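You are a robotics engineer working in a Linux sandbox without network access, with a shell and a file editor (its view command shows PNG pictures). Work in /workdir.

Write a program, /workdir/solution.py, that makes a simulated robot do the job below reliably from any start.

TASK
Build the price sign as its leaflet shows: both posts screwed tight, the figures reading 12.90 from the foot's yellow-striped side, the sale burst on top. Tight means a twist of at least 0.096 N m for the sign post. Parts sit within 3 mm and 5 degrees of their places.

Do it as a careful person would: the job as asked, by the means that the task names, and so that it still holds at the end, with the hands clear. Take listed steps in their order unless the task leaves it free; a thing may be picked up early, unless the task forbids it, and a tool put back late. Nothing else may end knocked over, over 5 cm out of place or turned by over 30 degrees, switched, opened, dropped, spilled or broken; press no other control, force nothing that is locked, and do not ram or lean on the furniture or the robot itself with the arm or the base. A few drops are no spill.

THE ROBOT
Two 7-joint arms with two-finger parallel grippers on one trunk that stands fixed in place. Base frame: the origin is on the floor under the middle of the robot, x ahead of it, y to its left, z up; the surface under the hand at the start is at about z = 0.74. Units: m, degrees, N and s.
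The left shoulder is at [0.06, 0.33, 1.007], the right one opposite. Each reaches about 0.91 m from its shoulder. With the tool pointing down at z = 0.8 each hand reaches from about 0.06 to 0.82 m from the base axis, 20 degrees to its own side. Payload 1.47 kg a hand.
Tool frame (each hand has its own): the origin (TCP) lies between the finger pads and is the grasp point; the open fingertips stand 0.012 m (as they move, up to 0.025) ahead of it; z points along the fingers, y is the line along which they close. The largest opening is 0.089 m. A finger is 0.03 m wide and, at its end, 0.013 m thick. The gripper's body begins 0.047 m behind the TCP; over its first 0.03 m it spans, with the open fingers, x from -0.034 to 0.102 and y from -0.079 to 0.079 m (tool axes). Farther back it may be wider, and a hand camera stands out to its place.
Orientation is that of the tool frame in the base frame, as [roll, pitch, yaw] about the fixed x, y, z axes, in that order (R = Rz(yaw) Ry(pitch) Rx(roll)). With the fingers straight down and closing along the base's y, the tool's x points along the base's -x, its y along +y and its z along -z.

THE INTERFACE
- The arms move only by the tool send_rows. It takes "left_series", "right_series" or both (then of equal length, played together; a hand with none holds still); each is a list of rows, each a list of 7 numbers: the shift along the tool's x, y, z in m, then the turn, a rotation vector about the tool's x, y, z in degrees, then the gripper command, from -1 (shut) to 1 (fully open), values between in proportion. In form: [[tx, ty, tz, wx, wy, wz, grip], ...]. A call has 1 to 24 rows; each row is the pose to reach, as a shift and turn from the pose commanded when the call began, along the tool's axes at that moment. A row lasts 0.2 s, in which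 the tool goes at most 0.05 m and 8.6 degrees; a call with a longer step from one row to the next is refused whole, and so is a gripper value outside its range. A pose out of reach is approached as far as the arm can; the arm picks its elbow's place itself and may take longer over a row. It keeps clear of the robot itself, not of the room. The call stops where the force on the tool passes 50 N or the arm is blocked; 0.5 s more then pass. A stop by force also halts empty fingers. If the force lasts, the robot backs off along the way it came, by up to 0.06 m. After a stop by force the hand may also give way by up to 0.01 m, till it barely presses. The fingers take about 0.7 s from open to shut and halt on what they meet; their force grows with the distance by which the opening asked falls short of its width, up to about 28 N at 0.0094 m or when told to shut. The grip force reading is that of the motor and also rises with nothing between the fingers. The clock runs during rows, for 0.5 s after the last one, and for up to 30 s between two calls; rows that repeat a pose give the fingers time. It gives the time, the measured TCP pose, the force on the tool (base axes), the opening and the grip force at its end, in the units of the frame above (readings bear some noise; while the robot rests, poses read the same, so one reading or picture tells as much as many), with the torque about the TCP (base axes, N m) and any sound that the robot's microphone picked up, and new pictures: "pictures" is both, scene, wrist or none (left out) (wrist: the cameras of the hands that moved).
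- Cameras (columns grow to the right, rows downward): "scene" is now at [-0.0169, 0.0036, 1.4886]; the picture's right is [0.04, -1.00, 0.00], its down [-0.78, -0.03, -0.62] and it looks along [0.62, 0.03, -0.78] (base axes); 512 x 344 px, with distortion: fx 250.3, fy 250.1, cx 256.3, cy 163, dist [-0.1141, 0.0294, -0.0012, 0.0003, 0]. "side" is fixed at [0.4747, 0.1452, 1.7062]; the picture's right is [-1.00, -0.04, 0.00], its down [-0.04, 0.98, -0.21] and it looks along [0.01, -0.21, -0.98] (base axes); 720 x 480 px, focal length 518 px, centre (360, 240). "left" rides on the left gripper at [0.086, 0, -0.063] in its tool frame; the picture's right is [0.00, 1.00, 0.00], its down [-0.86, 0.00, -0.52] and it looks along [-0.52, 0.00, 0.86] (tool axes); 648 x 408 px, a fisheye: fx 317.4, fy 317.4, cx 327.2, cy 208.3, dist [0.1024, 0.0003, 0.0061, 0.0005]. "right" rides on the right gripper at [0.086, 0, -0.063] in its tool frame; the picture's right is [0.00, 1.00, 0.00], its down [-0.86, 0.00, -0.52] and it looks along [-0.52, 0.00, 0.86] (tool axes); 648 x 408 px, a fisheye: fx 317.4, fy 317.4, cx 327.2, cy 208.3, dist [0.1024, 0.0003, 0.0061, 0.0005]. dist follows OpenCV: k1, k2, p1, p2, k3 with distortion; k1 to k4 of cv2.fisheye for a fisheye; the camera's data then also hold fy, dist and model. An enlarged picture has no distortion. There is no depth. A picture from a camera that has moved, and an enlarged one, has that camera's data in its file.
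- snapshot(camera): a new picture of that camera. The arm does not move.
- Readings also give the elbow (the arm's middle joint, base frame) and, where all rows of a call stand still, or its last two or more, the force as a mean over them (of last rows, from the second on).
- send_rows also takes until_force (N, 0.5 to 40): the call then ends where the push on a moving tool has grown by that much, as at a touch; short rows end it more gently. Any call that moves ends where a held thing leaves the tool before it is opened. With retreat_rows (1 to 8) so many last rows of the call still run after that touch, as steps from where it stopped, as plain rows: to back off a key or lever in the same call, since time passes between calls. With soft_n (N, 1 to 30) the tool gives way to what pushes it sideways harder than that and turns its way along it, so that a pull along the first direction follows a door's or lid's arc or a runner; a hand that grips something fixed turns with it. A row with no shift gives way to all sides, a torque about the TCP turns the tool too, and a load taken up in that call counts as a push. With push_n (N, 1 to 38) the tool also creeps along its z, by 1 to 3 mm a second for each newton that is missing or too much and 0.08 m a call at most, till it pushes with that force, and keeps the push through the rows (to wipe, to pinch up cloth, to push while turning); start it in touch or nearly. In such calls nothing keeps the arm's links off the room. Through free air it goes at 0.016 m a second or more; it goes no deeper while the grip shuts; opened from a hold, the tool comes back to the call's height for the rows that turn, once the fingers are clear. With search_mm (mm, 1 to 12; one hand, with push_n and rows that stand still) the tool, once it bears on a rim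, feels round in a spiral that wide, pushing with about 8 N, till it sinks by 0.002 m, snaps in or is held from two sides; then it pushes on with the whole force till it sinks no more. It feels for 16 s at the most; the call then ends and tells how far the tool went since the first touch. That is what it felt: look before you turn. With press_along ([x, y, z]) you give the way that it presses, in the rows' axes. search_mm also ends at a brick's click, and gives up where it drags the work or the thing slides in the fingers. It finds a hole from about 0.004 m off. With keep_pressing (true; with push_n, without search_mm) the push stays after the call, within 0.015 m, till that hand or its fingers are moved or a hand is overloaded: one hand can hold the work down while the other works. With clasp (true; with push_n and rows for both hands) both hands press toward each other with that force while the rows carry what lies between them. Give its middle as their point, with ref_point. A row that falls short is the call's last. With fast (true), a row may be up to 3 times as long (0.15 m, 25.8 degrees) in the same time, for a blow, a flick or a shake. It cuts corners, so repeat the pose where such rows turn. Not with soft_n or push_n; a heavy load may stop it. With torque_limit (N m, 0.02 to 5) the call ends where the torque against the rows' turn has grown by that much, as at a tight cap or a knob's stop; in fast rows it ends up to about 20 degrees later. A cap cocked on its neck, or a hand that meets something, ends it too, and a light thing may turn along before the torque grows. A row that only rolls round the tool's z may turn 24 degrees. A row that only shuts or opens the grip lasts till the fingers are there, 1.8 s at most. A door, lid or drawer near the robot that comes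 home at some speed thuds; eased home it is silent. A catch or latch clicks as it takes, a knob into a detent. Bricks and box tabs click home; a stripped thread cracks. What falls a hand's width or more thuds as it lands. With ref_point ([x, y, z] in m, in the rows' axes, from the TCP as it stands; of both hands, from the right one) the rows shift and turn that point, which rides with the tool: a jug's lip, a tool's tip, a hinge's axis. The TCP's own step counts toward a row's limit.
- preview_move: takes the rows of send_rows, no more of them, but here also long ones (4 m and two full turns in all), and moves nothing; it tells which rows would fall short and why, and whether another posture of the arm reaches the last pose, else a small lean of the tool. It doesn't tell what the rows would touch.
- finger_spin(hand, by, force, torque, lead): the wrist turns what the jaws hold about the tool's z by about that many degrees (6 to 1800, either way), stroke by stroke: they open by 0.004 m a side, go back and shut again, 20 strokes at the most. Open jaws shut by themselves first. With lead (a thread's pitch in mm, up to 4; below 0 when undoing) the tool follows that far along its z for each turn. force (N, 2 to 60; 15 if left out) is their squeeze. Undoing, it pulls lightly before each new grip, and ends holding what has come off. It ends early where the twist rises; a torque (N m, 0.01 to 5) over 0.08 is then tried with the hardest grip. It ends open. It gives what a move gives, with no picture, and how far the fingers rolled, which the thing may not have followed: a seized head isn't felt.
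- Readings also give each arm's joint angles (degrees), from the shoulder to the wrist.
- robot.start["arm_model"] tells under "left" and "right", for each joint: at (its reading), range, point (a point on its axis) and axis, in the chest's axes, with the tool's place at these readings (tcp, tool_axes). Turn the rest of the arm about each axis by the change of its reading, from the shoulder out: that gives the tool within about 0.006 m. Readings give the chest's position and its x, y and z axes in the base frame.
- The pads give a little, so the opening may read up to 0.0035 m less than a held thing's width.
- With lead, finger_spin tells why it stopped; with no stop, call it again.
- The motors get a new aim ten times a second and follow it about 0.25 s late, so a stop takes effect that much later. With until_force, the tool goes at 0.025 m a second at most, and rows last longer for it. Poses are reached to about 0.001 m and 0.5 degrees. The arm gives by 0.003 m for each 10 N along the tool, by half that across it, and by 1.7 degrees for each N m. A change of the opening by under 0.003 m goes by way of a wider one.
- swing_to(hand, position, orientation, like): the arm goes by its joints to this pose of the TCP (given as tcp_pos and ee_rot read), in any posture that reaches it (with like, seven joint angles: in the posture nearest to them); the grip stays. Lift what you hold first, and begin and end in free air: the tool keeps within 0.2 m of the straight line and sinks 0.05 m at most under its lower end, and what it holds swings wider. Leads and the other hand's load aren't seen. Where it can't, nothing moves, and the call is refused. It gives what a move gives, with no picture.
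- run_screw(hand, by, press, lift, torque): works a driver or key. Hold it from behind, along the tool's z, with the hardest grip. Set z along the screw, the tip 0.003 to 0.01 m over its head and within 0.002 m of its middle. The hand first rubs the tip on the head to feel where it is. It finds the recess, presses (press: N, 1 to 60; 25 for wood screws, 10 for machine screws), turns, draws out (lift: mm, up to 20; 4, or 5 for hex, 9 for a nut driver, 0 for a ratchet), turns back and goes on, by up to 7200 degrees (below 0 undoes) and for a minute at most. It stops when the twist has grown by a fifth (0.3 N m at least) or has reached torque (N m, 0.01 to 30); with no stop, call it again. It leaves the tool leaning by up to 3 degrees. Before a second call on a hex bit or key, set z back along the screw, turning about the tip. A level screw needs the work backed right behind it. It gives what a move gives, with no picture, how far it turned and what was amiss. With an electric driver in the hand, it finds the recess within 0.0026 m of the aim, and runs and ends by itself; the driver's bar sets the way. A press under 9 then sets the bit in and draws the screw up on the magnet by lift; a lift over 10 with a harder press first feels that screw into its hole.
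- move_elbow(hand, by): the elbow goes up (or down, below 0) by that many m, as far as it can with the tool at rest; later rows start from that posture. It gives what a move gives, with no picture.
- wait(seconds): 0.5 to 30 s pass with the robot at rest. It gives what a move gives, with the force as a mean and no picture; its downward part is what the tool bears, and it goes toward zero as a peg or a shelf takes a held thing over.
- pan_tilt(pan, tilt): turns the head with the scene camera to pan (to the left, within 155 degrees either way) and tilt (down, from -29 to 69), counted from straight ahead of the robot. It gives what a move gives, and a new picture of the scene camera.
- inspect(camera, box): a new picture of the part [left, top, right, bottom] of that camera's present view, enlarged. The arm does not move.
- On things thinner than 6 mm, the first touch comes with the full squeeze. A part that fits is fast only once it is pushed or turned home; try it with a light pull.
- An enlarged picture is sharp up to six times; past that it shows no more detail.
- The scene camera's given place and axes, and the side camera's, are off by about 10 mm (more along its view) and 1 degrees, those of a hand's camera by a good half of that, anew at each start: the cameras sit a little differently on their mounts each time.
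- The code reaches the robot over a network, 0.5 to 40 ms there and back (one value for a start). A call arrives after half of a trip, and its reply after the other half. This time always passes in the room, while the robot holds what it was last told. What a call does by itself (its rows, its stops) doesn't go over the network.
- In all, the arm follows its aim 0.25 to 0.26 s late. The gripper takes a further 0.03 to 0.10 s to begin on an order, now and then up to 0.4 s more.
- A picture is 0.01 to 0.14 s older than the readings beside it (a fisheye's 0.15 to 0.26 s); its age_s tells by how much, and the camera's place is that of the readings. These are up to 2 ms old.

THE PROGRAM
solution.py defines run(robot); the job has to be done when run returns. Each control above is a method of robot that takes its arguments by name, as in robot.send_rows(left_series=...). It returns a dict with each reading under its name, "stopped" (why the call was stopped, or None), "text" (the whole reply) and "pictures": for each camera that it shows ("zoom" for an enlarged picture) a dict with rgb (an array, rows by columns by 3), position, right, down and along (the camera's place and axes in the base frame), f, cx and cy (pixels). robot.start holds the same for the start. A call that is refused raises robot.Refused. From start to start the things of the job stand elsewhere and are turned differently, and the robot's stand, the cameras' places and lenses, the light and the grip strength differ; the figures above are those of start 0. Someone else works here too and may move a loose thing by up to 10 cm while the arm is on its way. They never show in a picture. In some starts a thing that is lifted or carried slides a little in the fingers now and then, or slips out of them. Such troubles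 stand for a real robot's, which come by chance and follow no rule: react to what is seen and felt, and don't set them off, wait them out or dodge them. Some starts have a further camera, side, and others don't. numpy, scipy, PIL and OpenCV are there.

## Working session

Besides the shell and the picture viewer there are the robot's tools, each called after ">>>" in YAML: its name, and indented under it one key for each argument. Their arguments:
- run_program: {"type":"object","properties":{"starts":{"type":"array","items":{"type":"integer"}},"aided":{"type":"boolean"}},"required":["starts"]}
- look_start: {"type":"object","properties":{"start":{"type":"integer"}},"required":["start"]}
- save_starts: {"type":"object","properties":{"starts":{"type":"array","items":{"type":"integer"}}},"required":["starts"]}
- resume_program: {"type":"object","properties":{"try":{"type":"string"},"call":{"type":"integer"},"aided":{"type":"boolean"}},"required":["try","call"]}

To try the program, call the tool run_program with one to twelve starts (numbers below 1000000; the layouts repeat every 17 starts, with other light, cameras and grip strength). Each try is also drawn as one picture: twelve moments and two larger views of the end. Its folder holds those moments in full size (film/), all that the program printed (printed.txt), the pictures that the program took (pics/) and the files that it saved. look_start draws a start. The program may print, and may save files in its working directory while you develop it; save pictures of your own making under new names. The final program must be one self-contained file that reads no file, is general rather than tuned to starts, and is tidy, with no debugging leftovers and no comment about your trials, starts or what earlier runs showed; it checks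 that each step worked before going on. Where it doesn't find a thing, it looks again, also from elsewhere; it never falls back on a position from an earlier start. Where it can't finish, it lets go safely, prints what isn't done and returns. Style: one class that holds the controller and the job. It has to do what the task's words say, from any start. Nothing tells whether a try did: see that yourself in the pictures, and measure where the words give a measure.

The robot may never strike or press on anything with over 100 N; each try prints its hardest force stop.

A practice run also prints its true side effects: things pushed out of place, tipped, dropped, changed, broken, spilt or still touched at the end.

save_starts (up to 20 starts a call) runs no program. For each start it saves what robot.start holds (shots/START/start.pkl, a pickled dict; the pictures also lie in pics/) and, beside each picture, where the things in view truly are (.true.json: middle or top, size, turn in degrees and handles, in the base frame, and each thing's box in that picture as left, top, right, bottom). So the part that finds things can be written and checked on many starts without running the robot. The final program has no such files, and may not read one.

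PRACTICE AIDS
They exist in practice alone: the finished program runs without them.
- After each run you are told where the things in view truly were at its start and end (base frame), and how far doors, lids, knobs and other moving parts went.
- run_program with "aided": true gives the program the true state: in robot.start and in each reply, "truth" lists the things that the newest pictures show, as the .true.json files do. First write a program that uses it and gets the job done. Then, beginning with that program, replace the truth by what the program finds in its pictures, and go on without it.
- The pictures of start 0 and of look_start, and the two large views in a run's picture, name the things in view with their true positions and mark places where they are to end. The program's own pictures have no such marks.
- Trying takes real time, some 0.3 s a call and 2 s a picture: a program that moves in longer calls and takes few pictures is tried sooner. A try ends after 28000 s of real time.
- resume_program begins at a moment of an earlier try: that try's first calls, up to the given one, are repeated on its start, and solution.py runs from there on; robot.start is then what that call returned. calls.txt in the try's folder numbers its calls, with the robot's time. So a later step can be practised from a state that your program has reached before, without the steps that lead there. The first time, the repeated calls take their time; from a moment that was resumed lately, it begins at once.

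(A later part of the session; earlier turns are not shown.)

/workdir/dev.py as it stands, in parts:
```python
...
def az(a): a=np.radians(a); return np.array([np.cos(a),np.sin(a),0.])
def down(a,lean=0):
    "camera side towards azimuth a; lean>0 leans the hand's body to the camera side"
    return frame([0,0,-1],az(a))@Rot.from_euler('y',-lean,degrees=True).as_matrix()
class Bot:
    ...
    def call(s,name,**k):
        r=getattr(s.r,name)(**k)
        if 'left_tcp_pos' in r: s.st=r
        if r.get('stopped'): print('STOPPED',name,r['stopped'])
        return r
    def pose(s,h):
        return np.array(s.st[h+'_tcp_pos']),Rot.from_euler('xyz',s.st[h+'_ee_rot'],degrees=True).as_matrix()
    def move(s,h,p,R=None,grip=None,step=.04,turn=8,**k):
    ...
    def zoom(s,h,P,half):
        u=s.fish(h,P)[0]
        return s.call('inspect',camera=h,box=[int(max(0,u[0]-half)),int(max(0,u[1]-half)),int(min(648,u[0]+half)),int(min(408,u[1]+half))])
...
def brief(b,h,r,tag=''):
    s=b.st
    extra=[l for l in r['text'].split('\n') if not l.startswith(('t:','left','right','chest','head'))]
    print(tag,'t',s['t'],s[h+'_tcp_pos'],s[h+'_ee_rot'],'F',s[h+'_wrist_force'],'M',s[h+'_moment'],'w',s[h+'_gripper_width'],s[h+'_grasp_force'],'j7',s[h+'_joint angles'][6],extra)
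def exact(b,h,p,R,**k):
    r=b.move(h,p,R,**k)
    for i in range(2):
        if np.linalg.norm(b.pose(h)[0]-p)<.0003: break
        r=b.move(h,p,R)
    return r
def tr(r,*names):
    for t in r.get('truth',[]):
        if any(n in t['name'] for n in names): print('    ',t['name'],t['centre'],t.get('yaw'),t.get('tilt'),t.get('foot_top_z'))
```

```bash
cd /workdir
cat > solution.py <<'E'
import sys; sys.path.insert(0,'/workdir')
from dev import *
def run(robot):
    b=Bot(robot); h='left'; out=[]
    def rec(h,r): out.append((h,{k:v for k,v in b.st.items() if k!='pictures'},r['pictures']['zoom'])); pickle.dump(out,open('cal.pkl','wb'))
    T={t['name']:t for t in robot.start['truth']}
    F=np.array(T['sign foot']['centre']); y=T['sign foot']['yaw']; F[2]=0
    if F[0]>.7:
        S=F-az(y)*.06; R=down(200)
        b.move(h,S+[0,0,.95],R,grip=-.3); exact(b,h,S+[0,0,.80],R); r=exact(b,h,S+[0,0,.783],R); brief(b,h,r)
        r=b.move(h,S+[0,0,.783],R,grip=-1); brief(b,h,r); rec(h,b.zoom(h,S+[0,0,.77],120))
        for d in(.01,.03,.06):
            r=b.move(h,S+[0,0,.783]+az(225)*d,R,step=.005); brief(b,h,r); r=b.call('wait',seconds=.5); print(b.st['left_mean force'])
        r=b.zoom(h,S+[0,0,.77],200); tr(r,'foot')
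        S=S+az(225)*.06
        r=b.move(h,S+[0,0,.783],down(230),turn=3); brief(b,h,r)
        r=b.zoom(h,S+[0,0,.77],200); tr(r,'foot')
        r=b.move(h,S+[0,0,.79],down(230),step=.002); brief(b,h,r); r=b.call('wait',seconds=.5); print(b.st['left_mean force'])
        r=b.zoom(h,S+[0,0,.77],200); tr(r,'foot')
        r=b.move(h,S+[0,0,.783],down(230),step=.002)
        b.move(h,S+[0,0,.783],down(230),grip=0); b.move(h,S+[0,0,.9],down(230))
    else:
        a=y+90 if (y+90)%360>170 else y-90
        R=down(a); b.move(h,F+[0,0,.95],R,grip=.6); r=exact(b,h,F+[0,0,.785],R); brief(b,h,r)
        r=b.move(h,F+[0,0,.765],R,until_force=4); brief(b,h,r)
        r=b.call('send_rows',left_series=[[0,0,0,0,0,0,.6]]*3,push_n=15); brief(b,h,r)
        rec(h,b.zoom(h,F+[0,0,.77],200))
        r=b.call('send_rows',left_series=[[.003*i,0,0,0,0,0,.6] for i in range(1,11)],push_n=15); brief(b,h,r)
        r=b.zoom(h,F+[0,0,.77],200); tr(r,'foot')
        r=b.call('send_rows',left_series=[[0,0,0,0,0,-3*i,.6] for i in range(1,16)],push_n=15); brief(b,h,r)
        r=b.zoom(h,F+[0,0,.77],200); tr(r,'foot')
        b.move(h,b.pose(h)[0]+[0,0,.2])
E
```

```text
(no output)
```

>>> run_program:
  starts: [1,13]
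  aided: true

```text
start 1: the program ran to its end; ended at 20 s after 24 calls; force stops 0; side effects: none; picture: runs/008_start1/film.png
truly, at the start (base frame, m): sign foot middle [0.718, 0.163, 0.754], turned -55.0 degrees; figure rail middle [0.605, 0.07, 0.759], turned 151.0 degrees; figure one tile middle [0.554, -0.007, 0.776], turned -45.0 degrees; figure two tile middle [0.696, -0.149, 0.776], turned -45.0 degrees; figure nine tile middle [0.506, 0.04, 0.776], turned -45.0 degrees; figure zero tile middle [0.601, -0.054, 0.776], turned -45.0 degrees; sale burst middle [0.855, -0.029, 0.812], turned -45.0 degrees; sign post middle [0.542, 0.21, 0.789], turned -45.0 degrees; sign post middle [0.599, 0.267, 0.789], turned -45.0 degrees; figure five tile middle [0.459, 0.088, 0.776], turned -45.0 degrees; figure seven tile middle [0.648, -0.102, 0.776], turned -45.0 degrees
truly, at the end (base frame, m): sign foot middle [0.718, 0.163, 0.754], turned -55.0 degrees; figure rail middle [0.605, 0.07, 0.759], turned 151.0 degrees; figure one tile middle [0.554, -0.007, 0.776], turned -45.0 degrees; figure two tile middle [0.696, -0.149, 0.776], turned -45.0 degrees; figure nine tile middle [0.506, 0.04, 0.776], turned -45.0 degrees; figure zero tile middle [0.601, -0.054, 0.776], turned -45.0 degrees; sale burst middle [0.855, -0.029, 0.812], turned -45.0 degrees; sign post middle [0.542, 0.21, 0.789], turned -45.0 degrees; sign post middle [0.599, 0.267, 0.789], turned -45.0 degrees; figure five tile middle [0.459, 0.088, 0.776], turned -45.0 degrees; price sign leaflet middle [0.899, 0.268, 0.873], turned -42.0 degrees; figure seven tile middle [0.648, -0.102, 0.776], turned -45.0 degrees
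 t 6.7 [0.6798, 0.2106, 0.8089] [-180.0, 0.1, -160.9] F [-0.3, 0.0, -0.9] M [-0.01, 0.0, 0.0] w 0.031 0.1 j7 175.6 []
 t 8.0 [0.6801, 0.2109, 0.8026] [-179.9, 0.1, -160.9] F [-0.1, 0.0, 0.8] M [0.04, 0.0, 0.04] w 0.0003 21.6 j7 175.6 []
 t 9.1 [0.6786, 0.2059, 0.7957] [-180.0, 0.1, -161.4] F [-0.4, -0.2, -0.4] M [-0.05, -0.01, -0.02] w 0.0003 22.1 j7 175.5 []
[0.01, -0.18, 0.04]
 t 11.0 [0.6755, 0.203, 0.7934] [-180.0, 0.1, -161.4] F [-0.8, -1.0, -0.3] M [0.03, 0.02, 0.01] w 0.0003 21.6 j7 175.5 []
[-0.22, 0.05, -0.02]
 t 13.5 [0.6618, 0.1905, 0.7886] [-179.9, 0.1, -161.4] F [0.3, 0.3, -0.1] M [-0.03, 0.0, 0.01] w 0.0003 21.8 j7 175.6 []
[0.07, 0.0, 0.17]
     sign foot [0.718, 0.163, 0.754] -55.0 0 [0.74, 0.769]
 t 15.5 [0.6617, 0.1904, 0.7885] [-179.9, 0.1, -161.4] F [-0.2, 0.1, -0.2] M [0.01, 0.0, -0.03] w 0.0003 22.1 j7 175.6 []
     sign foot [0.718, 0.163, 0.754] -55.0 0 [0.74, 0.769]
 t 16.4 [0.661, 0.1884, 0.7886] [-180.0, 0.1, -161.4] F [-0.6, 0.1, 0.2] M [-0.01, 0.02, -0.01] w 0.0003 22.4 j7 175.8 []
[-0.14, 0.06, 0.01]
     sign foot [0.718, 0.163, 0.754] -55.0 0 [0.74, 0.769]

start 13: the program ran to its end; ended at 16 s after 12 calls; force stops 0; side effects: none; picture: runs/008_start13/film.png
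truly, at the start (base frame, m): sign foot middle [0.575, 0.06, 0.754], turned -50.0 degrees; figure rail middle [0.586, -0.132, 0.759], turned 144.0 degrees; figure one tile middle [0.412, -0.078, 0.776], turned -45.0 degrees; figure two tile middle [0.554, -0.22, 0.776], turned -45.0 degrees; figure nine tile middle [0.365, -0.03, 0.776], turned -45.0 degrees; figure zero tile middle [0.46, -0.125, 0.776], turned -45.0 degrees; sale burst middle [0.714, -0.099, 0.812], turned -45.0 degrees; sign post middle [0.401, 0.139, 0.789], turned -45.0 degrees; sign post middle [0.457, 0.196, 0.789], turned -45.0 degrees; figure seven tile middle [0.507, -0.172, 0.776], turned -45.0 degrees; figure five tile middle [0.318, 0.017, 0.776], turned -45.0 degrees; price sign leaflet middle [0.709, 0.204, 0.873], turned -36.0 degrees
truly, at the end (base frame, m): sign foot middle [0.575, 0.06, 0.754], turned -50.0 degrees; figure rail middle [0.586, -0.132, 0.759], turned 144.0 degrees; figure one tile middle [0.412, -0.078, 0.776], turned -45.0 degrees; figure two tile middle [0.554, -0.22, 0.776], turned -45.0 degrees; figure nine tile middle [0.365, -0.03, 0.776], turned -45.0 degrees; figure zero tile middle [0.46, -0.125, 0.776], turned -45.0 degrees; sale burst middle [0.714, -0.099, 0.812], turned -45.0 degrees; sign post middle [0.401, 0.139, 0.789], turned -45.0 degrees; sign post middle [0.457, 0.196, 0.789], turned -45.0 degrees; price sign leaflet middle [0.709, 0.204, 0.873], turned -36.0 degrees; figure seven tile middle [0.507, -0.172, 0.776], turned -45.0 degrees; figure five tile middle [0.318, 0.017, 0.776], turned -45.0 degrees; pink tray left inner wall middle [0.765, -0.316, 0.741], turned to 0.0 degrees (shut 90.0, open 0.0); pink tray left wall top middle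 [0.783, -0.334, 0.741], turned to 0.0 degrees (shut 90.0, open 0.0)
truly, parts that move: pink tray left inner wall turns from 90 (shut) to 0 (open) degrees: 0 at the start, 0 to 0 on the way, 0 at the end; pink tray left wall top turns from 90 (shut) to 0 (open) degrees: 0 at the start, 0 to 0 on the way, 0 at the end
 t 6.8 [0.5757, 0.0608, 0.7855] [-179.6, 0.0, -140.1] F [-0.6, 0.2, -0.2] M [0.0, 0.0, -0.05] w 0.0709 0.1 j7 -133.6 []
STOPPED send_rows stopped in row 1 (left hand): the force on the tool changed by as much as was asked; the commanded pose now lies on the row's line, as far along as the tool got
 t 8.2 [0.5757, 0.0605, 0.7754] [-179.9, 0.0, -140.0] F [-0.5, 1.1, 2.0] M [0.07, 0.03, -0.01] w 0.0711 0.4 j7 -133.6 ["stopped in row 1 (left hand): the force on the tool changed by as much as was asked; the commanded pose now lies on the row's line, as far along as the tool got"]
 t 9.8 [0.5763, 0.0597, 0.775] [179.9, 0.0, -140.0] F [-6.8, 1.8, 15.9] M [0.18, 0.23, -0.01] w 0.0729 7.4 j7 -133.3 []
STOPPED send_rows stopped in row 6 (left hand): the held thing left the tool; the commanded pose is now the measured one
 t 11.6 [0.573, 0.0564, 0.7756] [-179.9, 0.4, -139.8] F [-1.6, -1.1, 3.0] M [0.02, 0.12, 0.05] w 0.0704 0.3 j7 -132.2 ['stopped in row 6 (left hand): the held thing left the tool; the commanded pose is now the measured one']
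     sign foot [0.575, 0.06, 0.754] -50.0 0 [0.74, 0.769]
 t 15.2 [0.5768, 0.0606, 0.7749] [-179.6, 0.1, -95.3] F [-1.3, 5.5, 14.4] M [-0.01, 0.28, -0.33] w 0.0724 4.9 j7 -91.4 []
     sign foot [0.575, 0.06, 0.754] -50.0 0 [0.74, 0.769]
STOPPED send_rows stopped in row 3 (left hand): the held thing left the tool; the commanded pose is now the measured one
```

```bash
cd /workdir; ls -ld --time-style=full-iso runs/00[89]*/*
```

```text
-rw-r--r-- 1 agent agent 1263983 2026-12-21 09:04:42.504731606 +0000 runs/008_start1/cal.pkl
-rw-r--r-- 1 agent agent     433 1970-01-01 00:00:00.000000000 +0000 runs/008_start1/calls.txt
drwxr-xr-x 2 agent agent    4096 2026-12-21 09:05:13.303110517 +0000 runs/008_start1/film
-rw-r--r-- 1 agent agent 1017090 1970-01-01 00:00:00.000000000 +0000 runs/008_start1/film.png
drwxr-xr-x 2 agent agent    4096 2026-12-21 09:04:56.328464574 +0000 runs/008_start1/pics
-rw-r--r-- 1 agent agent    1105 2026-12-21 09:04:56.351109807 +0000 runs/008_start1/printed.txt
-rw-r--r-- 1 agent agent    1990 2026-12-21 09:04:30.551873365 +0000 runs/008_start1/solution.py
-rw-r--r-- 1 agent agent 1264299 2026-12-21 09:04:42.391109222 +0000 runs/008_start13/cal.pkl
-rw-r--r-- 1 agent agent     218 1970-01-01 00:00:00.000000000 +0000 runs/008_start13/calls.txt
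drwxr-xr-x 2 agent agent    4096 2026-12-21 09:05:07.195110261 +0000 runs/008_start13/film
-rw-r--r-- 1 agent agent 1064151 1970-01-01 00:00:00.000000000 +0000 runs/008_start13/film.png
drwxr-xr-x 2 agent agent    4096 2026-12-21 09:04:51.806311269 +0000 runs/008_start13/pics
-rw-r--r-- 1 agent agent    1407 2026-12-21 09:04:52.799109658 +0000 runs/008_start13/printed.txt
-rw-r--r-- 1 agent agent    1990 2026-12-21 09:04:29.237326325 +0000 runs/008_start13/solution.py
```

```bash
cd /workdir; cat > core.py <<'E'
import numpy as np, cv2
from types import SimpleNamespace as Record
from scipy.spatial.transform import Rotation
from scipy.optimize import least_squares

UP = np.array([0.0, 0.0, 1.0])
FULL_OPENING = 0.089
OTHER = {"left": "right", "right": "left"}

def shift(x=0.0, y=0.0, z=0.0):
    out = np.eye(4); out[:3, 3] = x, y, z
    return out

def turn(x=0.0, y=0.0, z=0.0):
    out = np.eye(4); out[:3, :3] = Rotation.from_rotvec([x, y, z], degrees=True).as_matrix()
    return out

inverse = np.linalg.inv

def apply(pose, points):
    return np.asarray(points) @ pose[:3, :3].T + pose[:3, 3]

def turn_of(pose):
    return Rotation.from_matrix(pose[:3, :3]).as_rotvec(degrees=True)

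def yaw_of(pose):
    return np.degrees(np.arctan2(pose[1, 0], pose[0, 0]))

def wrapped(angle):
    return (angle + 180.0) % 360.0 - 180.0

def hand_pose(point, azimuth, lean=0.0):
    """Fingers down at the point, camera towards the azimuth, body leaning to the camera's side."""
    return shift(*point) @ turn(z=azimuth) @ turn(x=180) @ turn(y=-lean)

HAND_CAMERA = shift(0.086, 0, -0.063) @ turn(y=-31.1) @ turn(z=90)

def view_pose(point, azimuth, elevation, distance):
    pose = hand_pose(point, azimuth, 58.9 - elevation)
    camera = pose @ HAND_CAMERA
    return shift(*(point - camera[:3, 2] * distance - camera[:3, 3])) @ pose

def arm_chain(arm, angles):
    count = len(angles)
    rot, off = np.tile(np.eye(3), (count, 1, 1)), np.zeros((count, 3))
    points, axes = [], []
    for point, axis, change in zip(arm.points, arm.axes, np.radians(angles - arm.at).T):
        points.append(rot @ point + off); axes.append(rot @ axis)
        rot = rot @ Rotation.from_rotvec(change[:, None] * axis).as_matrix()
        off = points[-1] - rot @ point
    return np.stack(points, 1), np.stack(axes, 1), rot @ arm.tcp + off, rot @ arm.tool

def arm_solve(arm, poses):
    poses = np.asarray(poses).reshape(-1, 4, 4)
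    goal, goal_z = poses[:, :3, 3], poses[:, :3, 2]
    way = goal - 0.25 * goal_z - arm.points[0]
    angles = np.tile([0.0, 25.0, -20.0, 95.0, 0.0, 70.0, 0.0], (len(poses), 1))
    angles[:, 0] = arm.axes[0][2] * np.degrees(np.arctan2(way[:, 1], way[:, 0])) + 20
    free = [0, 1, 3, 4, 5]
    for _ in range(25):
        points, axes, tcp, tool = arm_chain(arm, angles)
        z = tool[:, :, 2]
        error = np.concatenate([goal - tcp, 0.2 * (goal_z - z)], 1)
        if np.abs(error).max() < 1e-4:
            break
        slope = np.concatenate([np.cross(axes, tcp[:, None] - points), 0.2 * np.cross(axes, z[:, None])], 2)[:, free]
        step = np.linalg.solve(slope @ slope.transpose(0, 2, 1) + 2e-4 * np.eye(5), slope @ error[..., None])[..., 0]
        angles[:, free] += np.degrees(step / np.maximum(1, np.abs(step).max(1, keepdims=True) / 0.35))
        angles[:, 3] = np.maximum(angles[:, 3], 30)
    twist = np.arctan2(np.einsum("ni,ni->n", np.cross(tool[:, :, 0], poses[:, :3, 0]), axes[:, 6]),
                       np.einsum("ni,ni->n", tool[:, :, 0], poses[:, :3, 0]))
    angles[:, 6] = np.degrees(twist)
    ok = (np.abs(error).max(1) < 1e-3) & (angles[:, 3] > 40) & np.all((angles > arm.range[:, 0] + 8) & (angles < arm.range[:, 1] - 8), 1)
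    return angles, ok, points

def blend(start, goal, twist, step=0.045, swing=8.0):
    """Poses on the straight line, rolling about the tool's z by the twist."""
    tilt = turn_of(inverse(start) @ goal @ turn(z=-twist))
    way = goal[:3, 3] - start[:3, 3]
    count = int(np.ceil(max(1, np.linalg.norm(way) / step, np.hypot(np.linalg.norm(tilt), twist) / swing)))
    return [shift(*way * t) @ start @ turn(*tilt * t) @ turn(z=twist * t) for t in np.arange(1, count + 1) / count]

def twist_between(start, goal):
    x, y, z, w = Rotation.from_matrix((inverse(start) @ goal)[:3, :3]).as_quat()
    return wrapped(np.degrees(2 * np.arctan2(z, w)))

class Core:
    def __init__(self, robot):
        self.robot = robot; self.now = robot.start
        self.grip = {"left": 1.0, "right": 1.0}
        chest = np.array(self.now["chest position"])
        self.arms = {h: Record(at=np.array(m["at"]), range=np.array(m["range"]), points=np.array(m["point"]) + chest,
                               axes=np.array(m["axis"]) / np.linalg.norm(m["axis"], axis=1, keepdims=True), tcp=np.array(m["tcp"]) + chest,
                               tool=Rotation.from_matrix(np.array(m["tool_axes"]).T).as_matrix()) for h, m in MODEL(robot).items()}
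    def call(self, name, **args):
        reply = getattr(self.robot, name)(**args)
        if "left_tcp_pos" in reply: self.now = reply
        return reply
    def tool(self, hand):
        pose = shift(*self.now[hand + "_tcp_pos"])
        pose[:3, :3] = Rotation.from_euler("xyz", self.now[hand + "_ee_rot"], degrees=True).as_matrix()
        return pose
    def joints(self, hand): return np.array(self.now[hand + "_joint angles"])
    def rows(self, hand, steps, **options):
        series = [[float(v) for v in (*s[:3, 3], *turn_of(s), self.grip[hand])] for s in steps]
        return self.call("send_rows", **{hand + "_series": series}, **options)
    def follow(self, hand, path, **options):
        for first in range(0, len(path), 20):
            back = inverse(self.tool(hand))
            reply = self.rows(hand, [back @ p for p in path[first:first + 20]], **options)
            if reply["stopped"]: break
        return reply
    def line(self, hand, goal, step=0.045, rest=0, **options):
        start = self.tool(hand)
        return self.follow(hand, blend(start, goal, twist_between(start, goal), step) + [goal] * rest, **options)
    def jaws(self, hand, width):
        self.grip[hand] = float(np.clip(2 * width / FULL_OPENING - 1, -1, 1))
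        return self.rows(hand, [np.eye(4)])
    def go(self, hand, goal, height=None, rest=1):
        start = self.tool(hand); arm = self.arms[hand]
        angles, ok, _ = arm_solve(arm, goal)
        twist = twist_between(start, goal)
        sense = np.sign(arm.axes[6] @ arm.tool[:, 2])
        twist += 360 * np.round((sense * (angles[0, 6] - self.joints(hand)[6]) - twist) / 360)
        a, b = start, goal
        path = []
        if height:
            a = shift(z=max(0, height - start[2, 3])) @ start; b = shift(z=max(0, height - goal[2, 3])) @ goal
            if a[2, 3] > start[2, 3]: path += blend(start, a, 0)
        path += blend(a, b, twist)
        if b[2, 3] > goal[2, 3]: path += blend(b, goal, 0)
        reply = self.follow(hand, path + [goal] * rest)
        print('go', hand, ok[0], angles[0].round(), self.joints(hand).round(), (1000 * (self.tool(hand)[:3, 3] - goal[:3, 3])).round(1), turn_of(inverse(goal) @ self.tool(hand)).round(1), reply['stopped'] or '')
        return reply
def MODEL(robot):
    import pickle
    return robot.start["arm_model"] if "arm_model" in robot.start else pickle.load(open('/workdir/shots/0/start.pkl','rb'))["arm_model"]
E
cat > /tmp/t.py <<'E'
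import sys; sys.path.insert(0,'/workdir')
from core import *
import pickle,time
np.set_printoptions(precision=3,suppress=True,linewidth=200)
for s in range(17):
    d=pickle.load(open(f'/workdir/shots/{s}/start.pkl','rb'))
    c=Core(Record(start=d))
    for h in('left','right'):
        t=time.time(); q,ok,_=arm_solve(c.arms[h],c.tool(h))
        print(s,h,c.joints(h),q[0].round(),ok,round(time.time()-t,3))
print(HAND_CAMERA)
E
python3 /tmp/t.py
```

```text
0 left [  71.   -29.9  -45.5  118.9  -21.    83.5 -147.9] [  36.  -20.  -20.  120.   -7.   80. -161.] [ True] 0.004
0 right [  58.4  -23.6  -20.5  118.8   -8.1   83.5 -139.5] [  58.  -23.  -20.  119.   -8.   83. -140.] [ True] 0.003
1 left [-68.7 -21.   59.9 119.6  19.   72.2 163.5] [  21.  -10.  -20.  120.   -4.   69. -178.] [False] 0.003
1 right [  47.1  -15.4   -8.9  112.7   -2.4   82.6 -141.2] [  60.  -16.  -20.  113.   -6.   83. -138.] [ True] 0.004
2 left [  90.9  -43.3  -50.9  120.8  -32.2   90.  -130.9] [  43.  -24.  -20.  123.   -8.   80. -154.] [ True] 0.004
2 right [  26.5   -4.7    3.6  115.     0.3   69.7 -150.1] [  51.   -5.  -20.  115.   -2.   70. -148.] [ True] 0.003
3 left [  38.9  -26.1   -6.9  119.4   -3.    86.5 -147.1] [  57.  -28.  -20.  119.   -9.   87. -141.] [ True] 0.004
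3 right [  17.8    1.     8.4  110.8   -0.2   68.2 -153.8] [  46.    1.  -20.  111.    0.   68. -154.] [ True] 0.002
4 left [  70.7  -44.6  -37.7  121.   -25.6   96.4 -141.1] [  39.  -34.  -20.  122.  -11.   90. -158.] [ True] 0.004
4 right [  58.5  -23.5  -20.5  118.8   -8.1   83.4 -139.5] [  58.  -23.  -20.  119.   -8.   83. -140.] [ True] 0.003
5 left [  71.4  -28.2  -41.7  123.4  -18.7   79.  -143.1] [  43.  -21.  -20.  124.   -7.   76. -154.] [ True] 0.003
5 right [  93.   -36.3  -52.8  116.1  -28.2   88.2 -132.6] [  45.  -19.  -20.  118.   -7.   80. -153.] [ True] 0.003
6 left [  43.   -26.3  -20.9  120.8   -9.1   84.1 -154.9] [  42.  -26.  -20.  121.   -9.   84. -155.] [ True] 0.004
6 right [  52.3  -18.1  -14.4  119.    -4.5   78.6 -140.5] [  59.  -19.  -20.  119.   -6.   79. -139.] [ True] 0.003
7 left [  63.8  -28.2  -24.9  119.6  -11.5   86.4 -137.7] [  57.  -27.  -20.  120.   -9.   86. -140.] [ True] 0.005
7 right [  66.1  -21.2  -38.2  124.8  -13.5   72.7 -146. ] [  45.  -17.  -20.  125.   -6.   71. -153.] [ True] 0.004
8 left [  73.   -23.1  -41.7  117.5  -15.4   80.6 -143.8] [  46.  -17.  -20.  118.   -6.   79. -152.] [ True] 0.004
8 right [  66.2  -17.   -37.   120.4  -10.5   73.6 -146.5] [  47.  -14.  -20.  121.   -5.   73. -151.] [ True] 0.003
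9 left [  89.8  -44.6  -50.5  122.3  -32.8   89.8 -130.9] [  42.  -25.  -20.  124.   -8.   79. -155.] [ True] 0.003
9 right [  44.9   -7.5  -16.   120.    -2.3   67.3 -150.1] [  49.   -8.  -20.  120.   -3.   67. -150.] [ True] 0.003
10 left [  44.3  -22.3   -9.5  115.9   -3.6   86.1 -144.2] [  58.  -24.  -20.  116.   -8.   87. -140.] [ True] 0.006
10 right [  88.4  -41.2  -50.8  122.5  -30.8   86.9 -132.4] [  43.  -23.  -20.  124.   -8.   78. -154.] [ True] 0.003
11 left [  85.3  -45.6  -61.1  126.   -39.1   82.3 -140.3] [  28.  -18.  -20.  129.   -6.   68. -169.] [False] 0.004
11 right [  58.5  -25.2  -21.   121.3   -8.8   82.5 -139.5] [  57.  -25.  -20.  121.   -8.   82. -140.] [ True] 0.003
12 left [  69.5  -34.4  -40.4  125.4  -21.7   82.7 -142.7] [  41.  -26.  -20.  126.   -9.   79. -155.] [ True] 0.004
12 right [  66.7  -16.1  -38.3  124.6  -10.7   68.5 -146.6] [  46.  -13.  -20.  125.   -5.   68. -152.] [ True] 0.004
13 left [  70.   -32.9  -41.1  125.8  -21.2   80.8 -142.7] [  41.  -25.  -20.  127.   -8.   77. -155.] [ True] 0.005
13 right [  56.6  -22.1  -18.8  119.4   -7.    81.6 -139.9] [  58.  -22.  -20.  119.   -8.   82. -139.] [ True] 0.005
14 left [  27.7  -15.5   -4.3  115.8   -1.2   79.7 -156.2] [  46.  -17.  -20.  116.   -6.   80. -152.] [ True] 0.003
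14 right [  52.9  -17.4  -14.4  111.5   -4.3   85.4 -140.5] [  60.  -18.  -20.  112.   -6.   86. -139.] [ True] 0.003
15 left [  30.1  -25.9  -11.7  123.3   -5.1   82.1 -159.7] [  41.  -27.  -20.  123.   -9.   83. -156.] [ True] 0.005
15 right [  25.7   -4.6    4.2  117.3    0.4   67.3 -150.3] [  51.   -5.  -20.  117.   -2.   67. -149.] [ True] 0.003
16 left [  66.2  -16.4  -36.9  120.5  -10.3   73.  -146.6] [  47.  -14.  -20.  121.   -5.   72. -151.] [ True] 0.004
16 right [  61.4  -33.1  -23.7  121.7  -12.7   89.2 -138.7] [  56.  -32.  -20.  122.  -10.   89. -141.] [ True] 0.005
[[ 0.    -0.856 -0.517  0.086]
 [ 1.     0.     0.     0.   ]
 [ 0.    -0.517  0.856 -0.063]
 [ 0.     0.     0.     1.   ]]
```

```bash
cd /workdir
cat > devx.py <<'E'
from core import *
import pickle
def fish(cam,P):
    q=apply(inverse(cam),np.atleast_2d(P)); r=np.hypot(q[:,0],q[:,1]); t=np.arctan2(r,q[:,2])
    td=t*(1+.1024*t**2+.0003*t**4+.0061*t**6)
    return np.array([327.2,208.3])+317.4*q[:,:2]*(td/np.maximum(r,1e-9))[:,None]
class Dev(Core):
    def __init__(s,robot):
        super().__init__(robot); s.out=[]; s.T={}
        s.note(robot.start)
    def note(s,r):
        for t in r.get('truth',[]):
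            if t['name']=='sign post': continue
            s.T[t['name']]=t
    def rec(s,tag,cam,r):
        s.note(r); p=r['pictures']['zoom'] if 'zoom' in r['pictures'] else r['pictures'][cam]
        s.out.append(dict(tag=tag,cam=cam,pic=p,now={k:v for k,v in s.now.items() if k not in('pictures','truth')},truth=r.get('truth')))
        return r
    def save(s): pickle.dump(s.out,open('rec.pkl','wb'))
    def zoom(s,tag,h,P,half):
        u=fish(s.tool(h)@HAND_CAMERA,P)[0]
        return s.rec(tag,h,s.call('inspect',camera=h,box=[int(max(0,u[0]-half)),int(max(0,u[1]-half)),int(min(648,u[0]+half)),int(min(408,u[1]+half))]))
    def park(s,h,swing=False):
        g=hand_pose([.25,.36 if h=='left' else -.36,1.08],-120 if h=='left' else 120)
        if swing:
            q=arm_solve(s.arms[h],g)[0][0]
            t=s.now['t']; r=s.call('swing_to',hand=h,position=g[:3,3].tolist(),orientation=Rotation.from_matrix(g[:3,:3]).as_euler('xyz',degrees=True).tolist(),like=q.tolist())
            print('swing',h,q.round(),s.joints(h),s.now['t']-t,r['stopped'])
        else: s.go(h,g,1.0)
    def brief(b,h,r,tag=''):
        s=b.now
        extra=[l[:110] for l in r['text'].split('\n') if not l.startswith(('t:','left','right','chest','head'))]
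        print(tag,'t',s['t'],s[h+'_tcp_pos'],s[h+'_ee_rot'],'F',s.get(h+'_mean force',s[h+'_wrist_force']),'M',s[h+'_moment'],'w',s[h+'_gripper_width'],s[h+'_grasp_force'],extra)
def tr(r,*names):
    for t in r.get('truth',[]):
        if any(n in t['name'] for n in names) and 'leaflet' not in t['name']: print('    ',t['name'],t['centre'],t.get('yaw'),t.get('tilt'),t.get('foot_top_z'))
def az(a): a=np.radians(a); return np.array([np.cos(a),np.sin(a),0.])
E
cat > solution.py <<'E'
import sys; sys.path.insert(0,'/workdir')
from devx import *
def run(robot):
    b=Dev(robot)
    b.park('left',True); b.park('right',True)
    r=b.rec('scene','scene',b.call('pan_tilt',pan=0,tilt=48))
    f=r['pictures']['scene']['f']
    b.rec('scenezoom','scene',b.call('inspect',camera='scene',box=[int(256-.52*f),int(163-.38*f),int(256+.52*f),int(163+.32*f)]))
    T=b.T; C=lambda n:np.array(T[n]['centre'])
    def look(tag,h,P,opts,half):
        for a,e,d in opts:
            g=view_pose(P,a,e,d)
            if arm_solve(b.arms[h],g)[1][0]:
                b.go(h,g,.96); b.zoom(tag,h,P,half); return
        print('no view',tag)
    P=C('figure one tile')
    for a,e in((190,45),(150,80),(100,50),(50,70),(0,80)): look('rack','right',P,[(a,e,.27),(a-20,e,.27),(a,e-15,.27)],130)
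    look('rail','right',C('figure rail'),[(T['figure rail']['yaw']+k,e,.26) for e in(70,55) for k in(-90,90,-60,60)],140)
    b.park('right')
    for a,e in((190,80),(225,42),(270,80),(315,50),(20,70)): look('rack','left',P,[(a,e,.27),(a+20,e,.27),(a,e-15,.27)],130)
    P=C('figure five tile')+az(135)*.027+az(45)*.185+[0,0,.03]
    for a,e in((300,80),(220,50)): look('posts','left',P,[(a,e,.22),(a,e-15,.22)],100)
    for a,e in((200,60),(260,70)): look('foot','left',C('sign foot'),[(a,e,.27),(a,e-15,.27),(180,45,.27)],150)
    look('burst','left',C('sale burst'),[(a,e,d) for d in(.3,.35,.4) for a in(200,180,165) for e in(45,35)],90)
    look('burstback','left',C('sale burst'),[(a,e,d) for d in(.3,.35,.4) for a in(90,100,110,120) for e in(60,50,40)],90)
    b.save()
E
```

```text
(no output)
```

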